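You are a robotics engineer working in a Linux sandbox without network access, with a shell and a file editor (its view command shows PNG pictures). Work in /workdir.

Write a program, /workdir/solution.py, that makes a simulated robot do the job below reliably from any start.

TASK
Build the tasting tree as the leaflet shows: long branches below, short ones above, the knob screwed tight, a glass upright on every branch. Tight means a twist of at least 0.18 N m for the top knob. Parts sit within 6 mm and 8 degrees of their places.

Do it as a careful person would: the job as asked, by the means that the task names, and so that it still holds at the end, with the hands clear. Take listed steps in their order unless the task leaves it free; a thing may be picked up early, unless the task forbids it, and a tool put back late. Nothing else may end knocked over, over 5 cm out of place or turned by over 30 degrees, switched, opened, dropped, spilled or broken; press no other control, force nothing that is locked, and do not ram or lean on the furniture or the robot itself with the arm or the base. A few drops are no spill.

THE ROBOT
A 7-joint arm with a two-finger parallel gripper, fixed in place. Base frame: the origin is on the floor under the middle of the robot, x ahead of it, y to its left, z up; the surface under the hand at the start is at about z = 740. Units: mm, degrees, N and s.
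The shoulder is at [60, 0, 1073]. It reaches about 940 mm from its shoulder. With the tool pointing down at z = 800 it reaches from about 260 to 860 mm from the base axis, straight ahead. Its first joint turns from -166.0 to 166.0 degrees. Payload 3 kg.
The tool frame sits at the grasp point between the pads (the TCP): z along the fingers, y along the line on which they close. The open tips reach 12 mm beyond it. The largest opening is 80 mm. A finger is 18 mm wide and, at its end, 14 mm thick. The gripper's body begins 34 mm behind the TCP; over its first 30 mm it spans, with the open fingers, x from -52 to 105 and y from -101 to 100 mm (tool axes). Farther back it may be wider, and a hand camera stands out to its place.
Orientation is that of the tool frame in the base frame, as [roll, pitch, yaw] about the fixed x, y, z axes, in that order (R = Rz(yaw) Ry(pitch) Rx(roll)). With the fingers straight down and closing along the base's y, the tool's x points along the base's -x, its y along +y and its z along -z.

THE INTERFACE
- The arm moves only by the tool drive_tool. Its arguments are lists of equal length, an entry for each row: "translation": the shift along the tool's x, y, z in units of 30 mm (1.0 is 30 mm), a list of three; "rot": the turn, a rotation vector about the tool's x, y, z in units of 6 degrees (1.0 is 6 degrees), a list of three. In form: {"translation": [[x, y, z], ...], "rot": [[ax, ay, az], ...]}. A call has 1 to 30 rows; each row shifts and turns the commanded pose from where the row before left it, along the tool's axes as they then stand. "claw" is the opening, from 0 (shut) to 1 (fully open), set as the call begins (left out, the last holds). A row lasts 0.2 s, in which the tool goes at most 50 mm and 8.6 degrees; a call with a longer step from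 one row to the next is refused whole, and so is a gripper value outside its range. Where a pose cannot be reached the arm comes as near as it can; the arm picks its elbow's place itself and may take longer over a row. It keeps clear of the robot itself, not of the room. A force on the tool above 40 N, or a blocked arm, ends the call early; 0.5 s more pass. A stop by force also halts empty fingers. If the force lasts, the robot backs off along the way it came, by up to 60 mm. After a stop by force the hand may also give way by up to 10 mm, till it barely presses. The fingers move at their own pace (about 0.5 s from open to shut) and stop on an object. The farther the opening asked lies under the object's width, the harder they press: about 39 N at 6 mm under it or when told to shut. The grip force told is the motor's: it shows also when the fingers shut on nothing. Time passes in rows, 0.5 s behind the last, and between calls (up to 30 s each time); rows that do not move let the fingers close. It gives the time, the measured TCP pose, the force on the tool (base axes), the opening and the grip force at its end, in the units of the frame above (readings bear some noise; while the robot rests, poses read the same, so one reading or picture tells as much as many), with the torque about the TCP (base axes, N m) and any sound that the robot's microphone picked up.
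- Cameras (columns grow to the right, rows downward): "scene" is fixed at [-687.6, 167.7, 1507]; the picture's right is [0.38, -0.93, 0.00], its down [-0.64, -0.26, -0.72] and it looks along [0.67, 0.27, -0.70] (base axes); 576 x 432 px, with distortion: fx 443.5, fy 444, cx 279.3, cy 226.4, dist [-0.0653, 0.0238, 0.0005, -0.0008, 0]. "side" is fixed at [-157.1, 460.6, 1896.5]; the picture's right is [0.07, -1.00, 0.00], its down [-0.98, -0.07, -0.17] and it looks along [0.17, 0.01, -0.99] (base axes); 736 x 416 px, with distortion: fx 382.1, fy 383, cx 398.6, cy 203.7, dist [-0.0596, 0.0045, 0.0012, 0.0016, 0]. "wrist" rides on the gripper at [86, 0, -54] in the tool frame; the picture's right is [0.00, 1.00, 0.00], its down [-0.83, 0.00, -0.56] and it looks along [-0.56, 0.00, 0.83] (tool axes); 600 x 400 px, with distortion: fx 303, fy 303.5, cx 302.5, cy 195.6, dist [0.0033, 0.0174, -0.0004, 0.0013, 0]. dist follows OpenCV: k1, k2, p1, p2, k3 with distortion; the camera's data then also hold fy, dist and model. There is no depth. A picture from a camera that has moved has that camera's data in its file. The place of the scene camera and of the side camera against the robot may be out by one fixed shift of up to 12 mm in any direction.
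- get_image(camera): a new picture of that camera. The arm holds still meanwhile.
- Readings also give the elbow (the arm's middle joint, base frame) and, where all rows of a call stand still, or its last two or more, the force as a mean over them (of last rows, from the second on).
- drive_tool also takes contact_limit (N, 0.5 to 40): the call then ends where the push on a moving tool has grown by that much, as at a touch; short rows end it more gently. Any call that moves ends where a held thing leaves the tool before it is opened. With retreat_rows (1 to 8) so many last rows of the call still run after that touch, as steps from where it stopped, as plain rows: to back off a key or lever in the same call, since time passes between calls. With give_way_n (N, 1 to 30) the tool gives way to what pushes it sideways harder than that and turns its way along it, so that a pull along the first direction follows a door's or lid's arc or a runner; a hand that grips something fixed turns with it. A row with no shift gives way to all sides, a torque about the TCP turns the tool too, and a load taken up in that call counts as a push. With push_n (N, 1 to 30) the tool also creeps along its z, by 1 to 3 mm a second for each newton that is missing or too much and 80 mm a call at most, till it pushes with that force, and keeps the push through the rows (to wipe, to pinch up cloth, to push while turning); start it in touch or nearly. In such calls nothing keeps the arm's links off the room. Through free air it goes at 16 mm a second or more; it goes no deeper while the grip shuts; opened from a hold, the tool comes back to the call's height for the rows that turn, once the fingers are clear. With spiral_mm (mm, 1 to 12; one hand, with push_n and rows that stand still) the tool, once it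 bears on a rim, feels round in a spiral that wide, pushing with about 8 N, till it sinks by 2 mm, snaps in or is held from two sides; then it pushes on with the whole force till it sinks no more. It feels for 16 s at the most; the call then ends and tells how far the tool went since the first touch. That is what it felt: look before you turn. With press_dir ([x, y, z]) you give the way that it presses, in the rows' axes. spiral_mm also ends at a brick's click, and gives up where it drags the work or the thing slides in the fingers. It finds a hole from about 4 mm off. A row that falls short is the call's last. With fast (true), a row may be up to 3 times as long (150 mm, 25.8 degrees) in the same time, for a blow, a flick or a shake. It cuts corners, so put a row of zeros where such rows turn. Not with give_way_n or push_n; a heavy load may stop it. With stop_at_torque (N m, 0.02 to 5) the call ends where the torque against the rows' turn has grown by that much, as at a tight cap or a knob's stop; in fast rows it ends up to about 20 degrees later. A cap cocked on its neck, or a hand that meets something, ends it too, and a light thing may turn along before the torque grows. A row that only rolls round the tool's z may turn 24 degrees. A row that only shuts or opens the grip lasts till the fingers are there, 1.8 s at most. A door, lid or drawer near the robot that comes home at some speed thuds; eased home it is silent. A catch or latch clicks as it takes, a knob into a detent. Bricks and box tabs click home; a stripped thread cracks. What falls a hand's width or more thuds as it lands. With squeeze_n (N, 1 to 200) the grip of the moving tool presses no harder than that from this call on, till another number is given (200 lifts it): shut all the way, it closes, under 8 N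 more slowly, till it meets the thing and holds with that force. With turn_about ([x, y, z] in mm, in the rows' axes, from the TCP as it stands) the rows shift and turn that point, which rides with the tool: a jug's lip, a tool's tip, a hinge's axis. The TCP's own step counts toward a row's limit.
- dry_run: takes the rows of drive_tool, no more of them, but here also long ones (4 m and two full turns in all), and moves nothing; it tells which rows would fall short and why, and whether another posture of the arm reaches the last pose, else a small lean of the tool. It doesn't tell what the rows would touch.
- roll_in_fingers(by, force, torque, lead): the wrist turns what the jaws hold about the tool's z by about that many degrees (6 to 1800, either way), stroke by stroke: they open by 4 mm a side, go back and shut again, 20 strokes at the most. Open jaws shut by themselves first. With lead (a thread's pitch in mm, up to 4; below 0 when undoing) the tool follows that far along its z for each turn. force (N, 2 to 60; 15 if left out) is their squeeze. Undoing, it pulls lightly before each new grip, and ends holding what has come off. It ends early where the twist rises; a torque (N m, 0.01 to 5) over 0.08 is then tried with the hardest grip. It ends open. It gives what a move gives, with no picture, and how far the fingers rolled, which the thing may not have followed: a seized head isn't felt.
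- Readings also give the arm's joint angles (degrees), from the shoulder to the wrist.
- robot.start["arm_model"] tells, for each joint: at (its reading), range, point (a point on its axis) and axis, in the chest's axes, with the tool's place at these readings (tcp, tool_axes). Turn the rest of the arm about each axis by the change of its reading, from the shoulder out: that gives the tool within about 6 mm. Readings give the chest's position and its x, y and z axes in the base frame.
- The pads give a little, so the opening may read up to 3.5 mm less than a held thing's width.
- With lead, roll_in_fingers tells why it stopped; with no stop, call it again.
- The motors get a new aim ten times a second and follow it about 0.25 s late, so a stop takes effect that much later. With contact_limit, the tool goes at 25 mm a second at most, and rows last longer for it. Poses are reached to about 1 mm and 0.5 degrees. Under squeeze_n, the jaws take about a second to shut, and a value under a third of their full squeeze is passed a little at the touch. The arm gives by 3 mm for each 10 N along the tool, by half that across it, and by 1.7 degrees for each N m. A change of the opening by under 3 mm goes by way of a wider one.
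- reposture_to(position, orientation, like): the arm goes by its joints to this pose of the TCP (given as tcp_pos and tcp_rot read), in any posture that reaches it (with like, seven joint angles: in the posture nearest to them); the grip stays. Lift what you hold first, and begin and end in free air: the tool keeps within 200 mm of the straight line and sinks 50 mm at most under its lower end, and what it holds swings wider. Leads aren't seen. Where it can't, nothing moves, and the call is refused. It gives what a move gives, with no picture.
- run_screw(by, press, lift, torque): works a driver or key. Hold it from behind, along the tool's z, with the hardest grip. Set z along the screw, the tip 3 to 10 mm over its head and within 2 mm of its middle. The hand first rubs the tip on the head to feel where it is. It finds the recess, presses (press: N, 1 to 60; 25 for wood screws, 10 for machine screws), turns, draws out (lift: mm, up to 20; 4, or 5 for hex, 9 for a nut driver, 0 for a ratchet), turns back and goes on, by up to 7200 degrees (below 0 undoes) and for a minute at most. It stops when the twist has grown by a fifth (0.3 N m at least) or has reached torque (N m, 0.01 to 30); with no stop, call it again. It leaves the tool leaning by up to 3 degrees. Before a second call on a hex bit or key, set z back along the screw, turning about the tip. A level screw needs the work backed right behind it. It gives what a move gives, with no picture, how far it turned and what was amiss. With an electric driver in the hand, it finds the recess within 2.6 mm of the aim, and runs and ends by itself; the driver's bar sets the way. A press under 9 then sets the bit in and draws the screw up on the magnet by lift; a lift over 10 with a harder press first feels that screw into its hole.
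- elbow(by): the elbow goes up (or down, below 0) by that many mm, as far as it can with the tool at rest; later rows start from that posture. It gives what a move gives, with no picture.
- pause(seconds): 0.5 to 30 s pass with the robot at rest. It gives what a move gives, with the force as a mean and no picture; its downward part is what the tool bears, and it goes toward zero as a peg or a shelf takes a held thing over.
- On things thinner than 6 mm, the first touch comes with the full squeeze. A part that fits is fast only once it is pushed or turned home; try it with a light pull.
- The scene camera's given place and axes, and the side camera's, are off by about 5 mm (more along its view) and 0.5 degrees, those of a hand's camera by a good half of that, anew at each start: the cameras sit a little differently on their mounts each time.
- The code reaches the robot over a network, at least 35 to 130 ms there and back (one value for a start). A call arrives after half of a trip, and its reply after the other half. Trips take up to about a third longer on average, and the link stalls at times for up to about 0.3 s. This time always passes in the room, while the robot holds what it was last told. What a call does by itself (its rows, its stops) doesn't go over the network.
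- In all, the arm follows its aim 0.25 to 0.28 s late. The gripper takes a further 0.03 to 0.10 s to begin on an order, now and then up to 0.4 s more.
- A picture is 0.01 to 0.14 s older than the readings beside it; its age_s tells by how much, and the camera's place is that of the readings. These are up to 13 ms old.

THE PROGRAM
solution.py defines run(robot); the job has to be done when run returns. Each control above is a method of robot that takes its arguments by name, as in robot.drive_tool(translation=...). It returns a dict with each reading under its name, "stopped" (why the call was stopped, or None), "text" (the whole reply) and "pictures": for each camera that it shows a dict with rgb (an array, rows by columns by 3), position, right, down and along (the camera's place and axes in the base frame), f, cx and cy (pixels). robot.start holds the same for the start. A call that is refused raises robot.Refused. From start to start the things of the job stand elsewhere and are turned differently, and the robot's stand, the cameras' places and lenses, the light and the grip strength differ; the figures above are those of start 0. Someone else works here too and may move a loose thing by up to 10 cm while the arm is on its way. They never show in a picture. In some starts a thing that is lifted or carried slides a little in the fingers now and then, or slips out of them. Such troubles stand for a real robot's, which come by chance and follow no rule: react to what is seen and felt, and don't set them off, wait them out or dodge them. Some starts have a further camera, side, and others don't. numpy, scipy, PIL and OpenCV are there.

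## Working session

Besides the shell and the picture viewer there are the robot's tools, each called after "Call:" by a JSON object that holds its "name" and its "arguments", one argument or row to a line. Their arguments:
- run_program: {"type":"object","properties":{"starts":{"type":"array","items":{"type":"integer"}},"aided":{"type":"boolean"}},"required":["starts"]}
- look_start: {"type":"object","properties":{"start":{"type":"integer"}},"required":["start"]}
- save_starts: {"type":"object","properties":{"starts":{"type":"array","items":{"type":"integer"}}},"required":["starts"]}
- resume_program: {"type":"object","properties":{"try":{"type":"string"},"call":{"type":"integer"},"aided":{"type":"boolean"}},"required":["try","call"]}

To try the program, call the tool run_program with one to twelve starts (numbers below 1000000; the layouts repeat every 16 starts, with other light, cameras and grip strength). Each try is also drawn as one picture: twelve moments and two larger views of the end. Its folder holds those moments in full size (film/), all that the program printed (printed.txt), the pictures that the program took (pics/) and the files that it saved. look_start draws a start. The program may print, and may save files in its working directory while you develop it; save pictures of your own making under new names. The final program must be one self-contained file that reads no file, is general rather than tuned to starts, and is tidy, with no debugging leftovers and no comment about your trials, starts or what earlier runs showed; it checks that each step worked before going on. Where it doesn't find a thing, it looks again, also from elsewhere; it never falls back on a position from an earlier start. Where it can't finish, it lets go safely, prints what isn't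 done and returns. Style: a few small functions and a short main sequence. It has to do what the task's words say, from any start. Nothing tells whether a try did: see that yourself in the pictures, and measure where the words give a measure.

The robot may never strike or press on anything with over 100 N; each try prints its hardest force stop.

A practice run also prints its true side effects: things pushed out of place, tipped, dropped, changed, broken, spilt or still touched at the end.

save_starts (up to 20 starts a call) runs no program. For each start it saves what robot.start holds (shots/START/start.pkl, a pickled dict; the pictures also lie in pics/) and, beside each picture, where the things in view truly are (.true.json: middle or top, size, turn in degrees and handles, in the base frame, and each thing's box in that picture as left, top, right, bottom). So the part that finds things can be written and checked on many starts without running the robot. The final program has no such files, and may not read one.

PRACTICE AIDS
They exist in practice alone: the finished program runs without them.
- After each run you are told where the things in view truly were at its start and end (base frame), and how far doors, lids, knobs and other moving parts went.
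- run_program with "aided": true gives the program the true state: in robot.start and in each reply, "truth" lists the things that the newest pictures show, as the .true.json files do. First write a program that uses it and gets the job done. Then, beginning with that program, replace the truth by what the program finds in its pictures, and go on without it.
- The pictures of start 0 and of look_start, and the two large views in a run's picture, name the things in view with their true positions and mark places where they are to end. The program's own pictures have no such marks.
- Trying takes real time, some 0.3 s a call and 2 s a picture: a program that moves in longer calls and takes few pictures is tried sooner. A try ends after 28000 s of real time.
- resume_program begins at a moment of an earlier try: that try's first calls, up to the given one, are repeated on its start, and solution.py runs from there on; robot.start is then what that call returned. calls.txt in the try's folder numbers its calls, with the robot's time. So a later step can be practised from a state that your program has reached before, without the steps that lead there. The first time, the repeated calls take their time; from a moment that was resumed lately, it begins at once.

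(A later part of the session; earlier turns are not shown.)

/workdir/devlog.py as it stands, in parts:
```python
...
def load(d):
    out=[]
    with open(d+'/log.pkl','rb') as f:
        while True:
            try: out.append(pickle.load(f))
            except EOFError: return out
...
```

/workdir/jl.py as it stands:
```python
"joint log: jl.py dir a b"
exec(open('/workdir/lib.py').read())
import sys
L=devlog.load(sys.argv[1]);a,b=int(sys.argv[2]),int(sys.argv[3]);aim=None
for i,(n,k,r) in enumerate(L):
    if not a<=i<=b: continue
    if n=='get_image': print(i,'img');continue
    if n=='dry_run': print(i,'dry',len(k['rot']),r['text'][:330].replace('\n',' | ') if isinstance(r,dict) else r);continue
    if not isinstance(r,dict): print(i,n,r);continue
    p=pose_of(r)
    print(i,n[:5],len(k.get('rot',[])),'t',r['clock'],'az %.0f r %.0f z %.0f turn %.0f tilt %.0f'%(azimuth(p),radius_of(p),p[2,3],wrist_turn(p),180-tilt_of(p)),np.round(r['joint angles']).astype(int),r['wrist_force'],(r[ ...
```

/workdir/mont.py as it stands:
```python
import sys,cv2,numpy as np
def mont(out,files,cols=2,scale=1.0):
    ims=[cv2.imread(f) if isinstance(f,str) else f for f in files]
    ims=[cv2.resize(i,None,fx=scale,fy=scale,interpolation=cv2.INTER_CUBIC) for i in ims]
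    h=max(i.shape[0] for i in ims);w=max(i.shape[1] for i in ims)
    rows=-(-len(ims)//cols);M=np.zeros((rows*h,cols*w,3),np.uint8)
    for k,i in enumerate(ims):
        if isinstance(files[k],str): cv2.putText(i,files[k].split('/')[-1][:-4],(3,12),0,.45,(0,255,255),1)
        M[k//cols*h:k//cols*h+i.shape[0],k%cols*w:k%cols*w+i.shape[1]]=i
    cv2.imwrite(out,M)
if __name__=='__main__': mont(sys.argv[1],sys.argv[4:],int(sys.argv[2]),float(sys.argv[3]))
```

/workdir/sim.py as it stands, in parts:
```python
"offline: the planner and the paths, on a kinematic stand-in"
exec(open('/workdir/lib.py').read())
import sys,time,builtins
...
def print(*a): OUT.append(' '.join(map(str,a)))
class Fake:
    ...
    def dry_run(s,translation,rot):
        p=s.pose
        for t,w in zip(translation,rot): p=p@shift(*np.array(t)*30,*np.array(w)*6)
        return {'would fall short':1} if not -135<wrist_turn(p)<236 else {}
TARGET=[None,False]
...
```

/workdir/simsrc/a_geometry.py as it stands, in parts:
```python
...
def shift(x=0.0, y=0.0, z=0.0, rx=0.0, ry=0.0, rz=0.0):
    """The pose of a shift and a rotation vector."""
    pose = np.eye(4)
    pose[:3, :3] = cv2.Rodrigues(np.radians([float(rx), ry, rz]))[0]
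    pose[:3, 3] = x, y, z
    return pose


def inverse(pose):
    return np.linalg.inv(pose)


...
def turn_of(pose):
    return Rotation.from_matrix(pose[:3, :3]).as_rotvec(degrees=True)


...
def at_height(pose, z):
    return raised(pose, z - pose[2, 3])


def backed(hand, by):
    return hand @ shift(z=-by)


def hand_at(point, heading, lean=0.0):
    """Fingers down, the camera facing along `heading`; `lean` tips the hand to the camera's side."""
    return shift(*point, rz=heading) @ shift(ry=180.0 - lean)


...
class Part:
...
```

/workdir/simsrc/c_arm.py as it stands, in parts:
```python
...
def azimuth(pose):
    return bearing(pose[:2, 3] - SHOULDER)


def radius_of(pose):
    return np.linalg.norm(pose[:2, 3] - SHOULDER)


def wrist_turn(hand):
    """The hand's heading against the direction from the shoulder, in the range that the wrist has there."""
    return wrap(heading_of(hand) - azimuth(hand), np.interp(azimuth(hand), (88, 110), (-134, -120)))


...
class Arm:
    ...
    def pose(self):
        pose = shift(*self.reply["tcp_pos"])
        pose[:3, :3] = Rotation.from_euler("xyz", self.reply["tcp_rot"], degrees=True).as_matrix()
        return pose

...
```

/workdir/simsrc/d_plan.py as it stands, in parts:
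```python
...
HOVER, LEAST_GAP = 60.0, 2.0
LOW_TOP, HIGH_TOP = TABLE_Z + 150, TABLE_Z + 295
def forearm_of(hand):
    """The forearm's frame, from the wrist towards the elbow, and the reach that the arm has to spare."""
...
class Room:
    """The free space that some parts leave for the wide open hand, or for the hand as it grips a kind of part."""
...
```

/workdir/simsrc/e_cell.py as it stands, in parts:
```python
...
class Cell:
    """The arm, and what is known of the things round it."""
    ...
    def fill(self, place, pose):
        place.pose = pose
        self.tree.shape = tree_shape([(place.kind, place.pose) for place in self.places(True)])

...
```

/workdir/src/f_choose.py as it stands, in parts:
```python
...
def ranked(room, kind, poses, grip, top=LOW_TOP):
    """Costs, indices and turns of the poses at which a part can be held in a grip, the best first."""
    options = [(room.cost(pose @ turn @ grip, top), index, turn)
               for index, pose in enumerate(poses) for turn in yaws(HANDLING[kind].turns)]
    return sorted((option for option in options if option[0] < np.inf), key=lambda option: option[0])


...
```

```bash
cd /workdir; cat runs/028_start26/printed.txt | cut -c1-220 | tail -150
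```

```text
['k', 's', 'h', 'g', 'l', 's', 'l', 's', 's', 's', 'g', 'g', 'l', 'g', 'g', 'g', 'l', 'g', 'g']
Moving a knob to a free spot.
  refit knob #5 [ 1.02 -1.3   0.    0.    0.    0.  ] 0.66/76
shut t 47.6 F [0.19 0.17 0.06] w 27.0 [-0.9  -0.22  0.41 -0.   -0.2  -0.1 ]  
set down t 63.4 F [ 1.   0.1 -0.4] w 27.0 [-0.28 -0.85  0.    0.1   0.   -0.  ] row 9: the force on the tool changed by 
  refit knob #6 [-0.41  0.89  0.    0.    0.   -0.  ] 0.69/76
Moving a hub to a free spot.
  refit hub #7 [ 0.32 -0.    0.    0.    0.   -0.09] 0.78/198
shut t 82.4 F [0.1  0.02 0.06] w 58.2 [-0.81  0.51  0.41 -0.3   0.1  -0.25]  
set down t 97.1 F [0.  0.3 0.3] w 58.2 [-0.86  0.71  0.    0.    0.   -0.15] row 8: the force on the tool changed by 
  refit hub #8 [0.94 1.15 0.   0.   0.   0.91] 0.79/198
Moving a short branch to a free spot.
  refit short branch #9 [-1.65  0.68  0.    0.    0.   -0.73] 0.74/209
shut t 116.8 F [ 0.02 -0.17  0.12] w 7.5 [-0.69  1.38  0.41 -0.    0.2   0.08]  
set down t 132.8 F [ 0.1 -0.3  0.2] w 7.5 [ 0.12 -0.95 -0.1  -0.1   0.1  -0.01] row 7: the force on the tool changed by 
  refit short branch #10 [ 0.54  0.44  0.    0.    0.   -0.28] 0.82/234
CK p0 call 58 t 137.1 real 237
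  refit long branch #11 [ 6.52  4.81  0.    0.    0.   -3.81] 0.08/260
Setback: the long branch is not where it was.
  refit foot #12 [ 0.59  0.63  0.    0.    0.   -0.11] 0.70/1589
  refit long branch #13 [ 0.72 -0.11  0.63  0.09 -0.39  4.58] -0.00/871
  refit long branch #14 [ 3.77 -2.86  0.25 -0.    0.44 -4.56] 0.01/830
  refit long branch #15 [-0.03  0.55  0.3   0.03 -0.24 -0.32] -0.01/870
  refit long branch #16 [-0.66 -2.64  0.02 -0.05  0.14 -1.04] -0.01/890
['k', 's', 's', 's', 'l', 'l', 'g', 's', 's', 'l', 'l', 'g', 'g', 'g', 'g', 'g', 'g', 'g', 'h']
CK p0 call 79 t 181.9 real 307
  refit long branch #17 [ 1.8   1.15  0.    0.    0.   -0.62] 0.78/246
shut t 208.1 F [ 0.    0.14 -0.03] w 7.6 [ 0.13  0.96 -0.49  0.3   0.3   0.01]  
Setback: a move was stopped: stopped in row 9: the held thing left the tool; the commanded pose is now the measured one.
  refit foot #18 [1.2  1.92 0.   0.   0.   0.06] 0.70/1588
  refit long branch #19 [ 0.5   1.69  0.59  0.03 -0.03  4.62] 0.00/871
  refit long branch #20 [ 3.91 -3.02 -0.23  0.    0.58 -0.03] -0.00/829
  refit long branch #21 [ 0.06  0.47 -0.01  0.03 -0.01 -0.03] -0.01/870
  refit long branch #22 [-2.26 -2.88  0.99 -0.03  0.19 -0.39] -0.00/921
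['s', 'l', 'g', 's', 's', 's', 's', 'l', 'g', 'g', 'g', 'g', 'l', 'l', 'g', 'g', 'g', 'k', 'h']
CK p0 call 104 t 244.6 real 400
  refit long branch #23 [ 2.95 -0.3   0.    0.    0.    0.46] 0.80/261
shut t 271.6 F [-0.17 -0.12 -0.07] w 7.7 [-0.76  0.4   0.11 -0.03 -0.   -0.17]  
  inhand long branch #24 [-0.77 -0.14  0.87  0.13  1.15  0.42] 0.66/186
  refit foot #25 [0.23 0.01 0.   0.   0.   0.42] 0.75/412
  inhand long branch #26 [ 0.4  -0.41 -0.79 -0.43 -0.83  0.33] 0.71/186
  tree under the hand 0.73/69
pushed t 295.6 F [ 0.7  0.2 -1.1] w 7.7 [-0.16  0.78  1.31  0.02  0.39  0.11] row 19: the force on the tool changed b 
  refit long branch #27 [-0.42 -0.03  0.76  0.01  1.29  0.06] 0.70/239
CK p1 call 123 t 299.8 real 497
  refit long branch #28 [ 2.09  1.26  0.    0.    0.   -0.9 ] 0.66/230
shut t 315.3 F [ 0.   -0.08  0.03] w 7.5 [ 0.76 -0.19 -0.59 -0.02  0.1   0.14]  
  inhand long branch #29 [-1.33 -0.34  0.18  0.52  0.04  0.11] 0.68/158
  refit foot #30 [0.03 0.04 0.   0.   0.   0.35] 0.72/602
  inhand long branch #31 [-0.59  0.14 -0.02  0.11  0.22  0.17] 0.67/157
  tree under the hand 0.67/303
pushed t 339.5 F [-0.5 -0.4  0.1] w 7.5 [ 0.29 -0.18 19.73 -0.06  0.64 -0.13] row 6: the force on the tool changed by 
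pushed t 341.2 F [-0.8  0.  -0.7] w 7.5 [-0.61 -0.08 15.43  0.03  0.24  0.04] row 6: the force on the tool changed by 
pushed t 343.1 F [-0.3  0.9 -1.4] w 7.5 [-1.51  0.42 11.73 -0.07  0.03  0.39] row 7: the force on the tool changed by 
pushed t 344.9 F [ 0.3 -0.1 -0.9] w 7.5 [-0.91  0.62  7.63  0.13 -0.47  0.2 ] row 7: the force on the tool changed by 
pushed t 347.1 F [-0.7 -0.3 -1.4] w 7.5 [-0.51  0.52  1.43  0.18  0.34  0.13] row 8: the force on the tool changed by 
  refit long branch #32 [-1.16  0.99  0.12  0.05 -0.05 -0.04] 0.34/239
Setback: the long branch does not sit in its place.
  unwind [-32.  11. 122. 122. -11.  64. -37.] 359.7 [ 83.  -6.   4. 122.   0.  63. -45.] 363.9
  refit foot #33 [-1.26 -0.7   0.    0.    0.    0.65] 0.65/1959
  refit foot #34 [ 1.43  0.3   0.    0.    0.   -0.26] 0.68/2443
  refit long branch #35 [-0.83 -0.43  0.33  0.   -0.73  3.94] -0.00/868
  refit long branch #36 [ 3.22 -2.89 -0.37  0.02  0.08  0.46] -0.00/830
  refit long branch #37 [ 0.25  0.69 -0.46 -0.01 -0.64 -0.27] 0.10/864
  fallen long branch #38 [ 65.82   0.26  37.7  -58.15   0.19 168.17] 0.67/1007
['s', 's', 'l', 's', 's', 's', 'g', 'g', 'l', 'g', 'g', 'g', 'g', 'g', 'g', 'k', 'h', 'l']
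Moving a long branch to a free spot.
  refit long branch #39 [-0.03  1.   -0.01  0.   -0.    0.  ] 0.72/224
shut t 476.0 F [0.37 0.34 1.51] w 7.5 [ 0.48 -0.02 -0.05 -0.12  0.16 -0.04]  
  inhand long branch #40 [ 0.35 -0.19 -1.42 -0.03  0.25  0.64] 0.72/79
set down t 493.3 F [-0.7 -0.4  0.2] w 7.5 [ 0.31  0.55 -1.47  0.04 -0.01  0.13] row 8: the force on the tool changed by 
  refit long branch #41 [-1.06 -0.37  0.    0.    0.   -0.19] 0.75/235
CK p1 call 194 t 497.7 real 835
  refit long branch #42 [-0.53  0.41  0.    0.    0.   -0.3 ] 0.76/252
shut t 514.6 F [-0.12  0.26  0.12] w 7.9 [-0.54  0.32  0.51  0.07  0.1  -0.16]  
  inhand long branch #43 [-0.43  0.18 -0.18  0.16  0.27  0.16] 0.66/187
  refit foot #44 [-0.83  0.34  0.    0.    0.   -0.27] 0.75/415
  inhand long branch #45 [-0.48 -0.48  0.35  0.13  0.02  0.46] 0.66/186
  tree under the hand 0.68/257
pushed t 533.7 F [-0.2  0.6  0.4] w 7.9 [-0.47  0.13 19.04 -0.04  0.51 -0.18] row 5: the force on the tool changed by 
pushed t 535.0 F [ 1.1  0.2 -0.5] w 7.9 [-0.57  0.33 18.44 -0.06  0.01 -0.28] row 4: the force on the tool changed by 
spiral t 541.8 F [-0.73 -0.58  2.03] w 7.9 [-1.17  1.13 -0.36 -0.44 -0.68 -1.86] row 5: it sank and bears again, or is h {'the tool went since the first touch': [-0.5, 0.7, -17.8]}
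  refit long branch #46 [-0.67 -0.3   0.64  0.06  1.18  0.24] 0.72/227
CK p2 call 214 t 546.1 real 923
  refit long branch #47 [ 2.19 -2.14  0.    0.    0.    0.46] 0.80/254
shut t 560.3 F [-0.02 -0.14  0.33] w 7.4 [-0.07  0.6   0.31 -0.    0.2   0.04]  
  inhand long branch #48 [-1.14 -0.06 -0.05 -0.08  0.55  0.19] 0.74/171
  refit foot #49 [ 1.01  0.21  0.    0.    0.   -0.12] 0.75/836
  inhand long branch #50 [ 0.18 -0.1   1.73  0.08  0.88  0.04] 0.72/162
  tree under the hand 0.73/227
pushed t 584.4 F [0.5 0.9 0.5] w 7.4 [-0.2   0.86 20.74 -0.21  0.57  0.27] row 4: the force on the tool changed by 
pushed t 585.7 F [-0.9  0.1 -1.1] w 7.5 [-0.3   0.86 19.24  0.1   0.47 -0.04] row 4: the force on the tool changed by 
spiral t 590.9 F [ 0.33 -0.6   1.36] w 7.4 [-0.2   1.26 -0.36  0.18 -1.03  0.57] row 5: it sank and bears again, or is h {'the tool went since the first touch': [0.3, -0.1, -17.8]}
  refit long branch #51 [-0.27 -0.23  0.09 -0.02  1.14 -0.36] 0.76/239
CK p3 call 235 t 595.2 real 1007
  refit long branch #52 [ 1.8  -0.87  0.    0.    0.    0.4 ] 0.80/261
shut t 613.9 F [ 0.2  -0.06  0.18] w 7.5 [ 0.48 -2.49  0.11  0.05  0.1  -0.27]  
  inhand long branch #53 [-0.49 -0.57 -0.21 -0.14  0.27  0.56] 0.69/190
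  refit foot #54 [-0.2   0.27  0.    0.    0.    0.07] 0.74/825
  inhand long branch #55 [ 0.07  0.52  0.5   0.14  0.05 -0.05] 0.70/191
  tree under the hand 0.69/433
pushed t 631.9 F [-0.6 -1.4  0.4] w 7.5 [-0.43 -0.99 18.05 -0.03  0.38 -0.22] row 6: the force on the tool changed by 
pushed t 633.4 F [-0.1  0.5 -0.8] w 7.5 [-0.23 -0.59 17.35 -0.03  0.18 -0.22] row 5: the force on the tool changed by 
spiral t 652.5 F [ 0.37 -0.36  2.57] w 7.4 [ 0.97 -0.59  0.15 -0.04 -0.82  1.46]  {'the tool went since the first touch': [1.0, -0.1, -0.7]}
  refit long branch #56 [-0.43  0.44  0.97  0.06  1.17 -0.32] 0.78/245
CK p4 call 255 t 657.1 real 1115
  refit sleeve #57 [ 1.23 -3.62  0.    0.    0.   -0.  ] 0.61/104
shut t 674.1 F [0.14 0.   0.14] w 22.0 [ 0.17 -1.5   1.01 -0.2   0.1   0.  ]  
  inhand sleeve #58 [-0.02 -0.11 -0.1  -0.23 -0.39  0.  ] 0.62/77
  refit foot #59 [-0.3  -0.13  0.    0.    0.    0.02] 0.72/1129
  inhand sleeve #60 [ 0.09 -0.42 -0.15 -0.04  0.21  0.  ] 0.62/77
  tree under the hand 0.69/1144
pushed t 693.6 F [-0.1  0.9  0.1] w 22.0 [-0.04 -0.08 26.95  0.27  0.13 -0.27] row 12: the force on the tool changed b 
pushed t 695.6 F [ 0.3  0.1 -0.6] w 22.0 [ 0.36 -0.18 10.95  0.17  0.03  0.03]  
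  refit sleeve #61 [-0.23 -0.2  -0.26  0.06 -0.1   0.  ] 0.60/82
CK p5 call 276 t 700.0 real 1189
  refit hub #62 [-0.77 -0.48  0.    0.    0.    0.23] 0.80/197
shut t 711.5 F [-0.14  0.04  0.05] w 58.6 [-0.08 -0.19 -0.79  0.2   0.1  -0.15]  
  inhand hub #63 [ 0.25  0.38 -0.18  0.02 -0.23 -0.38] 0.81/166
  refit foot #64 [-0.84  1.23  0.    0.    0.   -0.53] 0.69/1008
  inhand hub #65 [-0.36 -0.47 -0.9  -0.21  0.08  0.17] 0.77/167
  tree under the hand 0.68/1044
pushed t 727.2 F [-0.4 -0.1  1.1] w 58.6 [ 0.36  0.25 20.92 -0.11  0.15  0.29] row 15: the force on the tool changed b 
pushed t 731.3 F [ 0.1  0.3 -0.6] w 58.6 [-0.04  0.35 -0.98  0.09  0.15  0.29] row 18: the force on the tool changed b 
  refit hub #66 [ 0.6   0.46 -0.72 -0.15 -0.11 -0.15] 0.75/181
CK p6 call 294 t 735.7 real 1246
  refit knob #67 [-2.61 -6.21  0.    0.    0.   -0.  ] 0.29/76
Setback: the knob is not where it was.
  refit foot #68 [-0.06  0.14  0.    0.    0.   -0.03] 0.66/3904
  refit foot #69 [0.1  0.06 0.   0.   0.   0.05] 0.74/4627
  refit knob #70 [ 2.63  3.25  0.48 -0.01 -0.62 -0.  ] 0.02/294
['g', 's', 's', 's', 's', 'g', 'g', 'g', 'g', 'g', 'g', 'g', 'k']
CK p6 call 320 t 790.2 real 1315
  refit knob #71 [-6.64 -3.73  0.    0.    0.   -0.  ] 0.38/76
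Setback: the knob is not where it was.
  refit foot #72 [-0.44 -0.4   0.    0.    0.   -0.03] 0.67/3903
  refit foot #73 [0.3  0.26 0.   0.   0.   0.07] 0.74/4651
  refit knob #74 [-0.37 -1.66  0.07  0.    0.48 -0.  ] 0.04/291
['s', 's', 'g', 's', 's', 'g', 'g', 'g', 'g', 'g', 'g', 'g', 'k']
CK p6 call 340 t 828.8 real 1366
  refit knob #75 [-6.03 -5.09  0.    0.    0.   -0.  ] 0.39/76
Setback: the knob is not where it was.
  refit foot #76 [-0.39 -0.54  0.    0.    0.    0.01] 0.68/3912
  refit foot #77 [ 0.52  0.52  0.    0.    0.   -0.15] 0.73/4647
  refit knob #78 [-1.09 -3.18 -0.   -0.06  0.34 -0.  ] 0.06/293
['s', 'g', 's', 's', 's', 'g', 'g', 'g', 'g', 'g', 'g', 'g', 'k']
CK p6 call 361 t 876.7 real 1420
  refit knob #79 [-4.42 -5.24  0.    0.    0.   -0.  ] 0.37/76
Setback: the knob is not where it was.
Not done: 1 x knob not in place; 4 x short branch not in place; 8 x glass not in place; the knob is not tight.
```

```bash
cd /workdir; tail -30 runs/028_start36/printed.txt | cut -c1-200; python - <<'P'
exec(open('/workdir/lib.py').read())
L=devlog.load('runs/028_start36');print(len(L))
n=0
for i,(nm,k,r) in enumerate(L):
    if nm=='dry_run' and 'would fall short' in r and i>len(L)-45:
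        print(i,r['text'][:500].replace('\n',' | '))
P
```

```text
['g']
CK p18 call 394 t 1004.6 real 1678
Setback: found no glass that can be brought to the tree.
  refit foot #107 [-0.22  0.12  0.    0.    0.   -0.06] 0.64/5737
  refit foot #108 [ 0.13 -0.15  0.    0.    0.    0.09] 0.65/7804
  refit glass #109 [ 0.92  0.19 -0.2  -0.09  0.48  0.  ] 0.76/243
  refit glass #110 [-0.18  0.6   0.13  0.05  0.67 -0.  ] 0.80/260
  refit glass #111 [-0.04 -0.55 -0.15  0.01  0.51  0.  ] 0.77/271
  refit glass #112 [ 1.27 -0.27  1.04  0.05 -0.02  0.  ] 0.77/265
  refit glass #113 [-1.09 -0.04  1.43  0.08  1.16 -0.  ] 0.77/365
  refit glass #114 [-0.94  0.02  0.81 -0.08  1.87  0.  ] 0.76/325
  refit glass #115 [-2.46 -1.27 -0.16  0.07 -0.18 -0.  ] 0.11/372
  refit glass #116 [ 0.68 -0.41 -0.61 -0.02  2.42  0.  ] 0.76/303
['g']
CK p18 call 415 t 1042.5 real 1737
Setback: found no glass that can be brought to the tree.
  refit foot #117 [-0.17  0.14  0.    0.    0.   -0.06] 0.64/5746
  refit foot #118 [ 0.18 -0.05  0.    0.    0.    0.05] 0.64/7816
  refit glass #119 [ 1.38  0.12 -0.91 -0.12  0.38 -0.  ] 0.76/239
  refit glass #120 [ 0.15  0.56 -0.21  0.08  0.55 -0.  ] 0.80/250
  refit glass #121 [-0.17 -0.38  0.27  0.03  0.6   0.  ] 0.76/274
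  refit glass #122 [ 1.18 -0.29  1.1   0.05  0.04 -0.  ] 0.76/264
  refit glass #123 [-0.96 -0.07  1.35  0.03  1.28 -0.  ] 0.77/366
  refit glass #124 [-0.92  0.27  0.67  0.14  1.88  0.  ] 0.77/330
  refit glass #125 [-2.47 -1.39 -0.18 -0.02  0.11  0.  ] 0.10/374
  refit glass #126 [ 0.97 -0.29 -0.6   0.02  2.09 -0.  ] 0.75/303
['g']
CK p18 call 436 t 1080.1 real 1797
Setback: found no glass that can be brought to the tree.
Not done: 1 x glass not in place.
444
400 would fall short: row 7, 8, 9 (row 7: joint 2, 7 at its end (1 is at the shoulder); short by 6.0 mm and 3.0 degrees; another posture of the arm reaches the last pose)
416 would fall short: row 8, 9 (row 8: joint 2, 7 at its end (1 is at the shoulder); short by 41.0 mm and 0.0 degrees; another posture of the arm reaches the last pose)
417 would fall short: row 7, 8, 9 (row 7: the arm is stretched; short by 28.0 mm and 17.0 degrees; another posture of the arm reaches the last pose)
418 would fall short: row 8, 9 (row 8: joint 2, 7 at its end (1 is at the shoulder); short by 41.0 mm and 0.0 degrees; another posture of the arm reaches the last pose)
419 would fall short: row 7, 8, 9 (row 7: the arm is stretched; short by 28.0 mm and 17.0 degrees; another posture of the arm reaches the last pose)
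420 would fall short: row 8, 9 (row 8: joint 2, 7 at its end (1 is at the shoulder); short by 41.0 mm and 0.0 degrees; another posture of the arm reaches the last pose)
421 would fall short: row 7, 8, 9 (row 7: the arm is stretched; short by 28.0 mm and 17.0 degrees; another posture of the arm reaches the last pose)
437 would fall short: row 8, 9 (row 8: joint 2, 7 at its end (1 is at the shoulder); short by 41.0 mm and 0.0 degrees; another posture of the arm reaches the last pose)
438 would fall short: row 7, 8, 9 (row 7: joint 2, 7 at its end (1 is at the shoulder); short by 6.0 mm and 3.0 degrees; another posture of the arm reaches the last pose)
439 would fall short: row 8, 9 (row 8: joint 2, 7 at its end (1 is at the shoulder); short by 41.0 mm and 0.0 degrees; another posture of the arm reaches the last pose)
440 would fall short: row 7, 8, 9 (row 7: joint 2, 7 at its end (1 is at the shoulder); short by 6.0 mm and 3.0 degrees; another posture of the arm reaches the last pose)
441 would fall short: row 8, 9 (row 8: joint 2, 7 at its end (1 is at the shoulder); short by 41.0 mm and 0.0 degrees; another posture of the arm reaches the last pose)
442 would fall short: row 7, 8, 9 (row 7: joint 2, 7 at its end (1 is at the shoulder); short by 6.0 mm and 3.0 degrees; another posture of the arm reaches the last pose)
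```

```bash
cd /workdir; cat reach.py | head -40; python - <<'P'
import pickle,devlog,json
L=devlog.load('runs/028_start36');print(json.dumps(L[0][2]['arm_model'],default=str)[:2500])
P
```

```text
from lib import *
import sys
for d in sys.argv[1:]:
  L=devlog.load(d);prev=None
  for i,(n,k,r) in enumerate(L):
    if not isinstance(r,dict) or 'tcp_pos' not in r: continue
    if prev is not None and n=='drive_tool':
        p=pose_of(prev);P=[]
        for t,w in zip(k['translation'],k['rot']): p=p@shift(*np.array(t)*30,*np.array(w)*6);P.append(p)
        if 'reach' in r['text'] or (distance(p,pose_of(r))>8 and not r['stopped']):
            print(d,i,'rows',len(P),'off',round(distance(p,pose_of(r))),'spare',min(round(forearm_of(q)[1]) for q in P),'turn',[round(wrist_turn(q)) for q in (pose_of(prev),P[-1],pose_of(r))],'\n  J',prev['joint angles'],r['joint angles'],'\n  ',[l for l in r['text'].split('\n') if 'reach' in l])
    prev=r
{"at": [42.87, -19.92, 0.48, 135.53, 0.18, 64.39, 43.25], "range": [[-164.0, 164.0], [-99.0, 99.0], [-164.0, 164.0], [6.0, 174.0], [-164.0, 164.0], [-33.0, 179.0], [-209.0, 119.0]], "point": [[60.0, 0.0, 0.0], [60.0, 0.0, 0.0], [-18.9, -73.2, 297.1], [37.5, -20.0, 325.2], [315.5, 241.9, 233.6], [315.5, 241.9, 233.6], [379.6, 302.2, 126.6]], "axis": [[0.0, 0.0, 1.0], [-0.6803, 0.733, 0.0], [-0.2497, -0.2318, 0.9402], [-0.6861, 0.7275, -0.0029], [0.6569, 0.6178, -0.4322], [-0.6851, 0.7284, -0.0001], [0.0, -0.0001, -1.0]], "slides": [false, false, false, false, false, false, false], "tcp": [379.6, 302.2, 26.6], "tool_axes": [[-1.0, 0.0001, 0.0], [0.0001, 1.0, -0.0001], [0.0, -0.0001, -1.0]]}
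```

```bash
cd /workdir; cat > ik.py <<'P'
"offline IK from the arm model"
from scipy.optimize import least_squares
import pickle,devlog
AM=pickle.load(open('/workdir/runs/028_start36/log.pkl','rb'))[2]['arm_model']
def fk(q):
    T=np.eye(4)
    for a,at,p,ax in zip(q,AM['at'],AM['point'],AM['axis']):
        ax=np.array(ax)/np.linalg.norm(ax)
        T=T@shift(*p)@shift(0,0,0,*(ax*(a-at)))@shift(*-np.array(p))
    H=np.eye(4);H[:3,:3]=np.array(AM['tool_axes']).T;H[:3,3]=AM['tcp']
    return shift(z=1073)@T@H
RG=np.array(AM['range'])
def ik(hand,q0=None,w3=0.02):
    q0=np.array([azimuth(hand),30,0,90,0,70,-wrist_turn(hand)] if q0 is None else q0,float);q0=np.clip(q0,RG[:,0]+1,RG[:,1]-1)
    def f(q):
        e=inverse(hand)@fk(q);return np.r_[e[:3,3],4*turn_of(e),w3*q[2]]
    s=least_squares(f,q0,bounds=(RG[:,0],RG[:,1]));return s.x,np.linalg.norm(s.fun[:6])
def load_ck(f):
    d=pickle.load(open(f,'rb'))
    class R: start=dict(tcp_pos=[0,0,0],tcp_rot=[0,0,0])
    c=Cell(R);P=[p and Part(*p) for p in d['parts']];c.leaflet,c.tree,c.held,c.loose=P[0],P[1],P[2],P[3:]
    for k,v in d['st'].items(): setattr(c,k,v)
    for pl,po in zip([p for s in c.steps for p in s],d['places']): c.fill(pl,po)
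    c.arm.aim=d['aim'];return c
P
python - <<'P'
exec(open('/workdir/lib.py').read());exec(open('/workdir/ik.py').read())
c=load_ck('runs/028_start36/p18.ck');part=c.loose[0];print(part.at,radius_of(part.pose),azimuth(part.pose),c.tree.at)
room=Room([c.leaflet,c.tree],'glass')
for lean in (0,10,-12,20,-24,30,-36,40,-48,50,-60):
    g=hand_at((0,0,60),0,lean)
    pk=ranked(room,'glass',[part.pose],g)
    for cost,_,turn in pk[:6]:
        h=part.pose@turn@g
        out=[]
        for p in (backed(h,HOVER),h,at_height(h,LOW_TOP)):
            q,e=ik(p);out.append((np.round(q).astype(int).tolist(),round(e)))
        print(lean,round(cost,1),round(wrist_turn(h)),round(forearm_of(h)[1]),out[1:])
P
```

```text
[552.63 738.4  740.4 ] 887.650141580463 56.29067610040867 [190.55 512.58 740.4 ]
40 10.4 34 1 [([47, 89, 26, 27, 6, 36, -53], 1), ([54, 69, 0, 46, 38, 37, -61], 0)]
-48 19.5 214 8 [([25, 99, 74, 48, -65, 27, -209], 17), ([22, 97, 86, 50, -71, 37, -209], 0)]
50 18.7 34 9 [([55, 82, 0, 38, 60, 31, -81], 0), ([55, 67, 0, 52, 59, 31, -80], 0)]
-60 26.3 214 13 [([22, 99, 69, 55, -61, 12, -209], 32), ([18, 99, 82, 58, -69, 22, -209], 12)]
```

```bash
cd /workdir; ls runs | tail -50 | tr '\n' ' '; echo; for d in runs/02*; do echo "$d $(grep -c 'left the tool' $d/printed.txt) $(grep -E '^Setback|^The tree|^Not done' $d/printed.txt | cut -c1-60 | sed 's/Setback: //' | tr '\n' '|' | cut -c1-400)"; done; python jl.py runs/028_start26 123 142
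```

```text
002_start0 003_start0 004_start0 005_start0 006_start0 007_start0 007_start1 007_start2 007_start3 007_start4 007_start5 007_start6 007_start7 008_start10 008_start11 008_start12 008_start13 008_start14 008_start15 008_start8 008_start9 009_start1 010_start1 011_start1 012_start1 013_start1 014_start1 015_start1 016_start1 017_start1 018_start1 019_start2 020_start2 021_start2 022_start3 023_start4 025_start20 026_start4 027_start21 027_start23 027_start25 027_start36 028_start21 028_start26 028_start29 028_start36 
runs/020_start2 0 
runs/021_start2 0 
runs/022_start3 0 
runs/023_start4 0 
runs/025_start20 1 a move was stopped: stopped in row 3: the held thin|the place of the short branch is out of reach.|the place of the short branch is out of reach.|the place of the short branch is out of reach.|the place of the short branch is out of reach.|Not done: 1 x short branch not in place; 8 x glass not in pl|
runs/026_start4 0 
runs/027_start21 0 the hand met something on its way to the long branc|found no long branch that can be brought to the tre|the foot was not found.|the foot was not found.|Not done: 4 x long branch not in place; 1 x sleeve not in pl|
runs/027_start23 0 the hub is not where it was.|The tree is built, with the knob tight and a glass on every |
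runs/027_start25 0 found no short branch that can be brought to the tr|The tree is built, with the knob tight and a glass on every |
runs/027_start36 0 the long branch is not where it was.|found no long branch that can be brought to the tre|found no long branch that can be brought to the tre|found no long branch that can be brought to the tre|found no long branch that can be brought to the tre|Not done: 2 x long branch not in place; 1 x sleeve not in pl|
runs/028_start21 3 the sleeve did not stay where it was put.|the hub is not where it was.|a move was stopped: stopped in row 14: the held thi|found no short branch that can be brought to the tr|a move was stopped: stopped in row 8: the held thin|The tree is built, with the knob tight and a glass on every |
runs/028_start26 1 the long branch is not where it was.|a move was stopped: stopped in row 9: the held thin|the long branch does not sit in its place.|the knob is not where it was.|the knob is not where it was.|the knob is not where it was.|the knob is not where it was.|Not done: 1 x knob not in place; 4 x short branch not in pla|
runs/028_start29 2 the hand met something on its way to the long branc|the knob is not between the fingers.|The tree is built, with the knob tight and a glass on every |
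runs/028_start36 0 found no glass that can be brought to the tree.|found no glass that can be brought to the tree.|found no glass that can be brought to the tree.|found no glass that can be brought to the tree.|Not done: 1 x glass not in place.|
123 img
124 dry 6 every row is in reach
125 dry 12 every row is in reach
126 drive 21 t 305.2 az 94 r 581 z 954 turn 93 tilt 21 [  63   17   28  117   16   51 -108] [0.0, 0.2, 0.7]  
127 drive 20 t 309.8 az 109 r 598 z 821 turn 157 tilt 30 [  78   50   34   88  -14   77 -150] [0.6, 0.9, 0.3]  
128 img
129 drive 14 t 313.5 az 109 r 572 z 768 turn 155 tilt 30 [  79   52   32   95  -15   68 -149] [-0.7, 0.1, 0.8]  
130 drive 5 t 315.3 az 110 r 572 z 768 turn 155 tilt 30 [  79   52   32   95  -15   68 -149] [1.1, -0.3, 0.0]  
131 drive 4 t 316.7 az 109 r 573 z 786 turn 155 tilt 30 [  78   50   33   95  -14   70 -149] [0.0, -0.6, -0.9]  
132 drive 25 t 322.4 az 100 r 545 z 966 turn 64 tilt 30 [  59    6   36  132   41   39 -101] [0.4, 0.2, 0.0]  
133 drive 24 t 328.2 az 83 r 497 z 967 turn -86 tilt 30 [ -3 -25  93 136  -8  44  98] [-0.6, -0.1, -1.0]  
134 img
135 drive 7 t 330.9 az 84 r 623 z 967 turn -87 tilt 30 [-35 -37 119 109   3  51  91] [0.4, -0.4, -1.3]  
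136 drive 25 t 336.5 az 84 r 621 z 844 turn -87 tilt 30 [-42 -48 129 110  10  40  92] [-0.1, 0.1, -0.5]  
137 img
138 drive 3 t 337.9 az 84 r 623 z 841 turn -87 tilt 30 [-42 -49 129 110  10  40  92] [-0.3, 0.5, -0.9]  
139 drive 20 t 339.5 az 84 r 623 z 837 turn -87 tilt 29 [-43 -49 130 110  11  39  92] [-0.5, -0.4, 0.1] stopped in row 6: the force on the tool changed by as much as was aske 
140 drive 17 t 341.2 az 84 r 623 z 833 turn -87 tilt 29 [-43 -50 130 110  11  39  92] [-0.8, 0.0, -0.7] stopped in row 6: the force on the tool changed by as much as was aske 
141 drive 14 t 343.1 az 84 r 623 z 829 turn -88 tilt 30 [-43 -50 130 110  11  39  92] [-0.3, 0.9, -1.4] stopped in row 7: the force on the tool changed by as much as was aske 
142 drive 12 t 344.9 az 84 r 623 z 825 turn -88 tilt 30 [-43 -51 130 109  11  39  92] [0.3, -0.1, -0.9] stopped in row 7: the force on the tool changed by as much as was aske 
```

```bash
cd /workdir; grep -n -A14 "^roll t" runs/028_start29/printed.txt | cut -c1-330 | head -40; grep -h -A3 "^roll t" runs/028_start21/printed.txt runs/028_start36/printed.txt | cut -c1-330; cat v/sim2.txt | cut -c1-330 | grep -E "FAIL|way"
```

```text
91:roll t 461.7 F [0.71 1.04 3.73] w 26.8 [  0.51   0.55 192.   -89.5  155.86  -0.12]  
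92-roll end t 524.1 F [0.05 0.03 0.1 ] w 42.0 [  0.31   0.25 189.6  119.1  134.93  -0.67]  {'fingers rolled': 653.0, 'strokes': 9}
93:roll t 524.1 F [0.05 0.03 0.1 ] w 42.0 [  0.31   0.25 189.6  119.1  134.93  -0.67]  {'fingers rolled': 653.0, 'strokes': 9}
94-roll end t 547.1 F [-0.8 -0.1  0. ] w 27.2 [  0.31   0.25 189.7  119.1  134.93  -0.67]  no room for the strokes {'fingers rolled': 0.0, 'strokes': 3}
95-  torque [0.01, -0.08, 0.03]
96-  twist [0.08, -0.03, -0.05] None [-6.95 -2.68 -2.45  0.3   1.11  1.09] lbow: [-103.5, 278.9, 1048.4]
97-joints allow a turn about the tool's z of: [0.0, -320.0]
98-chest position: [-0.2, 0.2, 1073.1]
99-chest axes: [[1.0, 0.0, 0.0001], [0.0, 1.0, -0.0002], [-0.0001, 0.0002, 1.0]]
100:roll t 557.8 F [ 0.06  0.93 -0.23] w 43.5 [  -2.49   -4.05  191.2  -119.7  -133.48    0.06]  
101-roll end t 575.1 F [ 0.  -0.2  0.3] w 27.2 [  -2.69   -4.05  191.2  -119.7  -133.48    0.06]  no room for the strokes {'fingers rolled': 0.0, 'strokes': 3}
102-  torque [0.02, 0.01, 0.01]
103-  twist [0.16, -0.04, -0.01] None [-13.39   4.09  -4.35   0.26   1.42   2.08] lbow: [-119.8, 272.0, 1085.0]
104-joints allow a turn about the tool's z of: [0.0, -330.0]
105-chest position: [-0.3, 0.2, 1073.1]
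106-chest axes: [[1.0, 0.0, 0.0002], [0.0, 1.0, -0.0002], [-0.0002, 0.0002, 1.0]]
107:roll t 585.9 F [-0.24  1.38 -0.49] w 43.4 [   0.21  -15.15  194.6  -120.89 -131.09   -1.55]  
108-roll end t 608.0 F [ 0.1 -0.6 -0.6] w 24.4 [  -2.99  -15.15  194.5  -120.29 -131.38   -0.97]  no room for the strokes {'fingers rolled': 0.0, 'strokes': 3}
109-  torque [0.02, -0.05, 0.0]
110-  twist [-0.08, 0.02, -0.02] stopped in row 9: the held thing left the tool; the commanded pose is now the measured one [-5.   -5.32  1.52  0.1  -0.8  -0.09] ]
111-chest position: [-0.1, -0.2, 1073.1]
112-chest axes: [[1.0, 0.0, 0.0], [0.0, 1.0, 0.0002], [0.0, -0.0002, 1.0]]
113-stopped in row 9: the held thing left the tool; the commanded pose is now the measured one
114:roll t 614.3 F [-0.28  0.03 -0.12] w 44.3 [  -8.49  -23.05  192.5  -120.97 -131.87    0.4 ]  
115-roll end t 618.8 F [-0.01 -0.32  0.24] w 0.1 [  -7.59  -23.35  192.   -120.58 -131.91   -0.35] e shut, and hold nothing {'fingers rolled': 0.0, 'strokes': 0}
116-Setback: the knob is not between the fingers.
117-  unwind [ 135.   94. -121.  109.   83.  121.  -18.] 630.0 [ 78.  -6.  -4. 122.  -0.  63. -45.] 634.8
118-  refit foot #48 [-3.9  -1.13  0.    0.    0.    3.33] 0.71/4502
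119-  refit foot #49 [ 0.21  0.57  0.    0.    0.   -0.06] 0.72/4669
120-  refit short branch #50 [ 1.71  2.27 -0.45 -0.01 -0.03  4.7 ] 0.03/722
121-  refit short branch #51 [-0.48  3.8  -0.22 -0.04 -0.18  0.14] 0.06/758
122-  refit short branch #52 [ 0.19 -4.23 -0.73 -0.03  0.24 -3.94] -0.01/713
123-  refit short branch #53 [ 1.06 -2.31 -0.3  -0.03  0.33 -4.77] 0.02/726
124-['s', 's', 'g', 'g', 'g', 'g', 'g', 's', 'g', 's', 'g', 'g']
125-CK p7 call 239 t 664.2 real 1127
126-  refit knob #54 [-0.28  0.1   0.42  0.11 -0.14 -0.  ] 0.62/78
127:roll t 687.3 F [2.08 0.72 4.57] w 26.7 [   0.16   -0.02  191.7    89.94 -155.9    -0.35]  
128-roll end t 753.8 F [0.22 0.16 0.11] w 42.2 [  -0.14   -0.82  189.4   -90.6  -155.54    0.  ]  {'fingers rolled': 1020.0, 'strokes': 7}
129:roll t 753.8 F [0.22 0.16 0.11] w 42.2 [  -0.14   -0.82  189.4   -90.6  -155.54    0.  ]  {'fingers rolled': 1020.0, 'strokes': 7}
130-roll end t 790.6 F [-0.23 -0.01 -0.01] w 42.3 [  0.26  -0.02 188.2  -30.05 177.11  -0.54] t the wrist rose to the torque asked fo {'fingers rolled': 311.0, 'strokes': 4}
roll t 537.1 F [ 1.24 -0.64  3.46] w 26.4 [   0.45    0.49  191.6  -109.32  142.9     0.1 ]  
roll end t 599.2 F [-0.23 -0.11 -0.21] w 41.8 [  1.15   0.89 188.4   24.5  178.13   1.07]  {'fingers rolled': 990.0, 'strokes': 7}
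roll t 599.2 F [-0.23 -0.11 -0.21] w 41.8 [  1.15   0.89 188.4   24.5  178.13   1.07]  {'fingers rolled': 990.0, 'strokes': 7}
roll end t 660.8 F [-0.05 -0.08  0.01] w 41.8 [  0.65   0.69 185.8   25.1  177.84  -0.09]  {'fingers rolled': 900.0, 'strokes': 6}
roll t 660.8 F [-0.05 -0.08  0.01] w 41.8 [  0.65   0.69 185.8   25.1  177.84  -0.09]  {'fingers rolled': 900.0, 'strokes': 6}
roll end t 695.6 F [-0.02 -0.2   0.19] w 42.0 [   0.65    0.69  185.3  -178.23   24.04   -0.51] t the wrist rose to the torque asked fo {'fingers rolled': 208.0, 'strokes': 4}
  torque [-0.2, 0.01, -0.01]
  twist [0.28, -0.04, -0.01] stopped in row 3: the torque grew by the amount asked; the commanded pose is now the measured one [-0.   0.   0.  -0.   0.   0.4] ]
--
roll t 352.1 F [ 3.64 -2.1   3.83] w 26.7 [  0.97   0.52 193.3  -89.94 155.88   0.21]  
roll end t 414.4 F [-0.04  0.21  0.02] w 41.9 [   0.37   -0.38  190.7   -32.22 -177.02   -1.14]  {'fingers rolled': 980.0, 'strokes': 6}
roll t 414.4 F [-0.04  0.21  0.02] w 41.9 [   0.37   -0.38  190.7   -32.22 -177.02   -1.14]  {'fingers rolled': 980.0, 'strokes': 6}
roll end t 476.2 F [0.05 0.22 0.07] w 41.7 [  0.77  -0.38 188.3   32.37 176.97  -0.03]  {'fingers rolled': 900.0, 'strokes': 6}
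roll t 476.2 F [0.05 0.22 0.07] w 41.7 [  0.77  -0.38 188.3   32.37 176.97  -0.03]  {'fingers rolled': 900.0, 'strokes': 6}
roll end t 519.5 F [-0.13  0.04 -0.02] w 41.8 [   0.67   -0.48  188.5  -172.43   51.12   -0.89] t the wrist rose to the torque asked fo {'fingers rolled': 234.0, 'strokes': 5}
  torque [-0.13, 0.15, 0.05]
  twist [-0.23, 0.03, 0.01] stopped in row 3: the torque grew by the amount asked; the commanded pose is now the measured one [-0.  -0.   0.  -0.   0.1  0.4] .0]
2 3 moved foot by 82 FAIL found no knob that can be brought to the tree 6 foot r 541 parks 3 [] t 321 cpu 37 {'hand': (7.8, 4, ['lower']), 'crook': (3.7, 0, ['lower']), 'spare': (8.8, 3, ['pick']), 'wrist': (3.2, 1, ['pick']), 'held': (10.0, 0, ['lower'])} h g l10 l10 l10 l30 l10 s h 
3 3 moved foot by 65 ok 19 foot r 669 parks 0 ['way [  0. -15.   0.]'] t 684 cpu 53 {'hand': (2.6, 14, ['release']), 'crook': (2.6, 12, ['lower']), 'spare': (8.9, 15, ['pick']), 'wrist': (-0.6, 2, ['look_at_tree']), 'held': (19.5, 6, ['look_at_tree'])} l10 l10 l l10 s10 h k20 s10 s s s g20 g20 g24 g g20 g g20 g 
5 3 moved foot by 45 ok 19 foot r 625 parks 4 ["way hit 0 z761 w20.0 short branch ['long branch', 'long branch']", "way hit 0 z761 w20.0 short branch ['long branch', 'long branch']", "way hit 0 z761 w20.0 short branch ['long branch', 'long branch']"] t 768 cpu 65 {'hand': (0.0, 0, ['release']), 'crook': (2.0, 13, ['lower']), 'sp
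7 3 moved foot by 90 FAIL found no short branch that can be brought to the tree 10 foot r 582 parks 5 ["way hit 0 z764 w8 short branch ['glass']", "way hit 0 z762 w8 short branch ['glass']", "way hit 0 z761 w8 short branch ['glass']"] t 502 cpu 40 {'hand': (0.0, 0, ['set_down']), 'crook': (3.0, 6, ['pick']), 'spare': (17.9, 3, [
9 3 moved foot by 44 ok 19 foot r 595 parks 3 ['way [  0. -45.   0.]'] t 756 cpu 68 {'hand': (5.7, 8, ['lower']), 'crook': (2.5, 13, ['release']), 'spare': (4.1, 15, ['pick']), 'wrist': (21.5, 10, ['lower']), 'held': (24.0, 13, ['look_at_tree'])} s g l10 l10 l10 l s h12 k12 s10 s10 s s12 s g24 g20 g20 g24 g g g g20 
13 3 moved foot by 77 FAIL found no short branch that can be brought to the tree 10 foot r 653 parks 1 [] t 383 cpu 21 {'hand': (6.0, 9, ['release']), 'crook': (2.3, 6, ['pick']), 'spare': (19.2, 0, ['pick']), 'wrist': (26.8, 3, ['pick']), 'held': (20.0, 2, ['release'])} s l10 l10 l10 l10 s h k20 s s s 
15 3 moved foot by 85 ok 19 foot r 670 parks 4 ['way [-30. -30.   0.]'] t 783 cpu 68 {'hand': (2.6, 14, ['release']), 'crook': (2.5, 5, ['pick']), 'spare': (3.1, 0, ['pick']), 'wrist': (14.9, 10, ['release']), 'held': (20.0, 13, ['look_at_tree'])} g g g20 l30 l10 l10 l s h12 k s s s g s10 g20 g24 g20 g g30 g10 g g 
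```

```bash
cd /workdir; python - <<'P'
import devlog,glob,collections
c=collections.Counter()
for d in sorted(glob.glob('runs/01[4-9]*')+glob.glob('runs/02*')):
    try: L=devlog.load(d)
    except Exception as e: continue
    import re
    for n,k,r in L:
        if isinstance(r,dict) and r.get('stopped'): c[n,re.sub(r'\d+','N',r['stopped'])[:170]]+=1
        if isinstance(r,tuple): c[n,'REFUSED '+str(r)[:150]]+=1
for k,v in sorted(c.items()): print(v,k)
P
```

```text
22 ('drive_tool', 'stopped in row N: it sank and bears again, or is held from two sides; the commanded pose is now the measured one')
215 ('drive_tool', "stopped in row N: the force on the tool changed by as much as was asked; the commanded pose now lies on the row's line, as far along as the tool got")
7 ('drive_tool', 'stopped in row N: the held thing left the tool; the commanded pose is now the measured one')
5 ('drive_tool', 'stopped in row N: the torque grew by the amount asked; the commanded pose is now the measured one')
3 ('roll_in_fingers', 'the arm has no room for the strokes')
1 ('roll_in_fingers', 'the jaws are shut, and hold nothing')
8 ('roll_in_fingers', 'the twist at the wrist rose to the torque asked for')
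```

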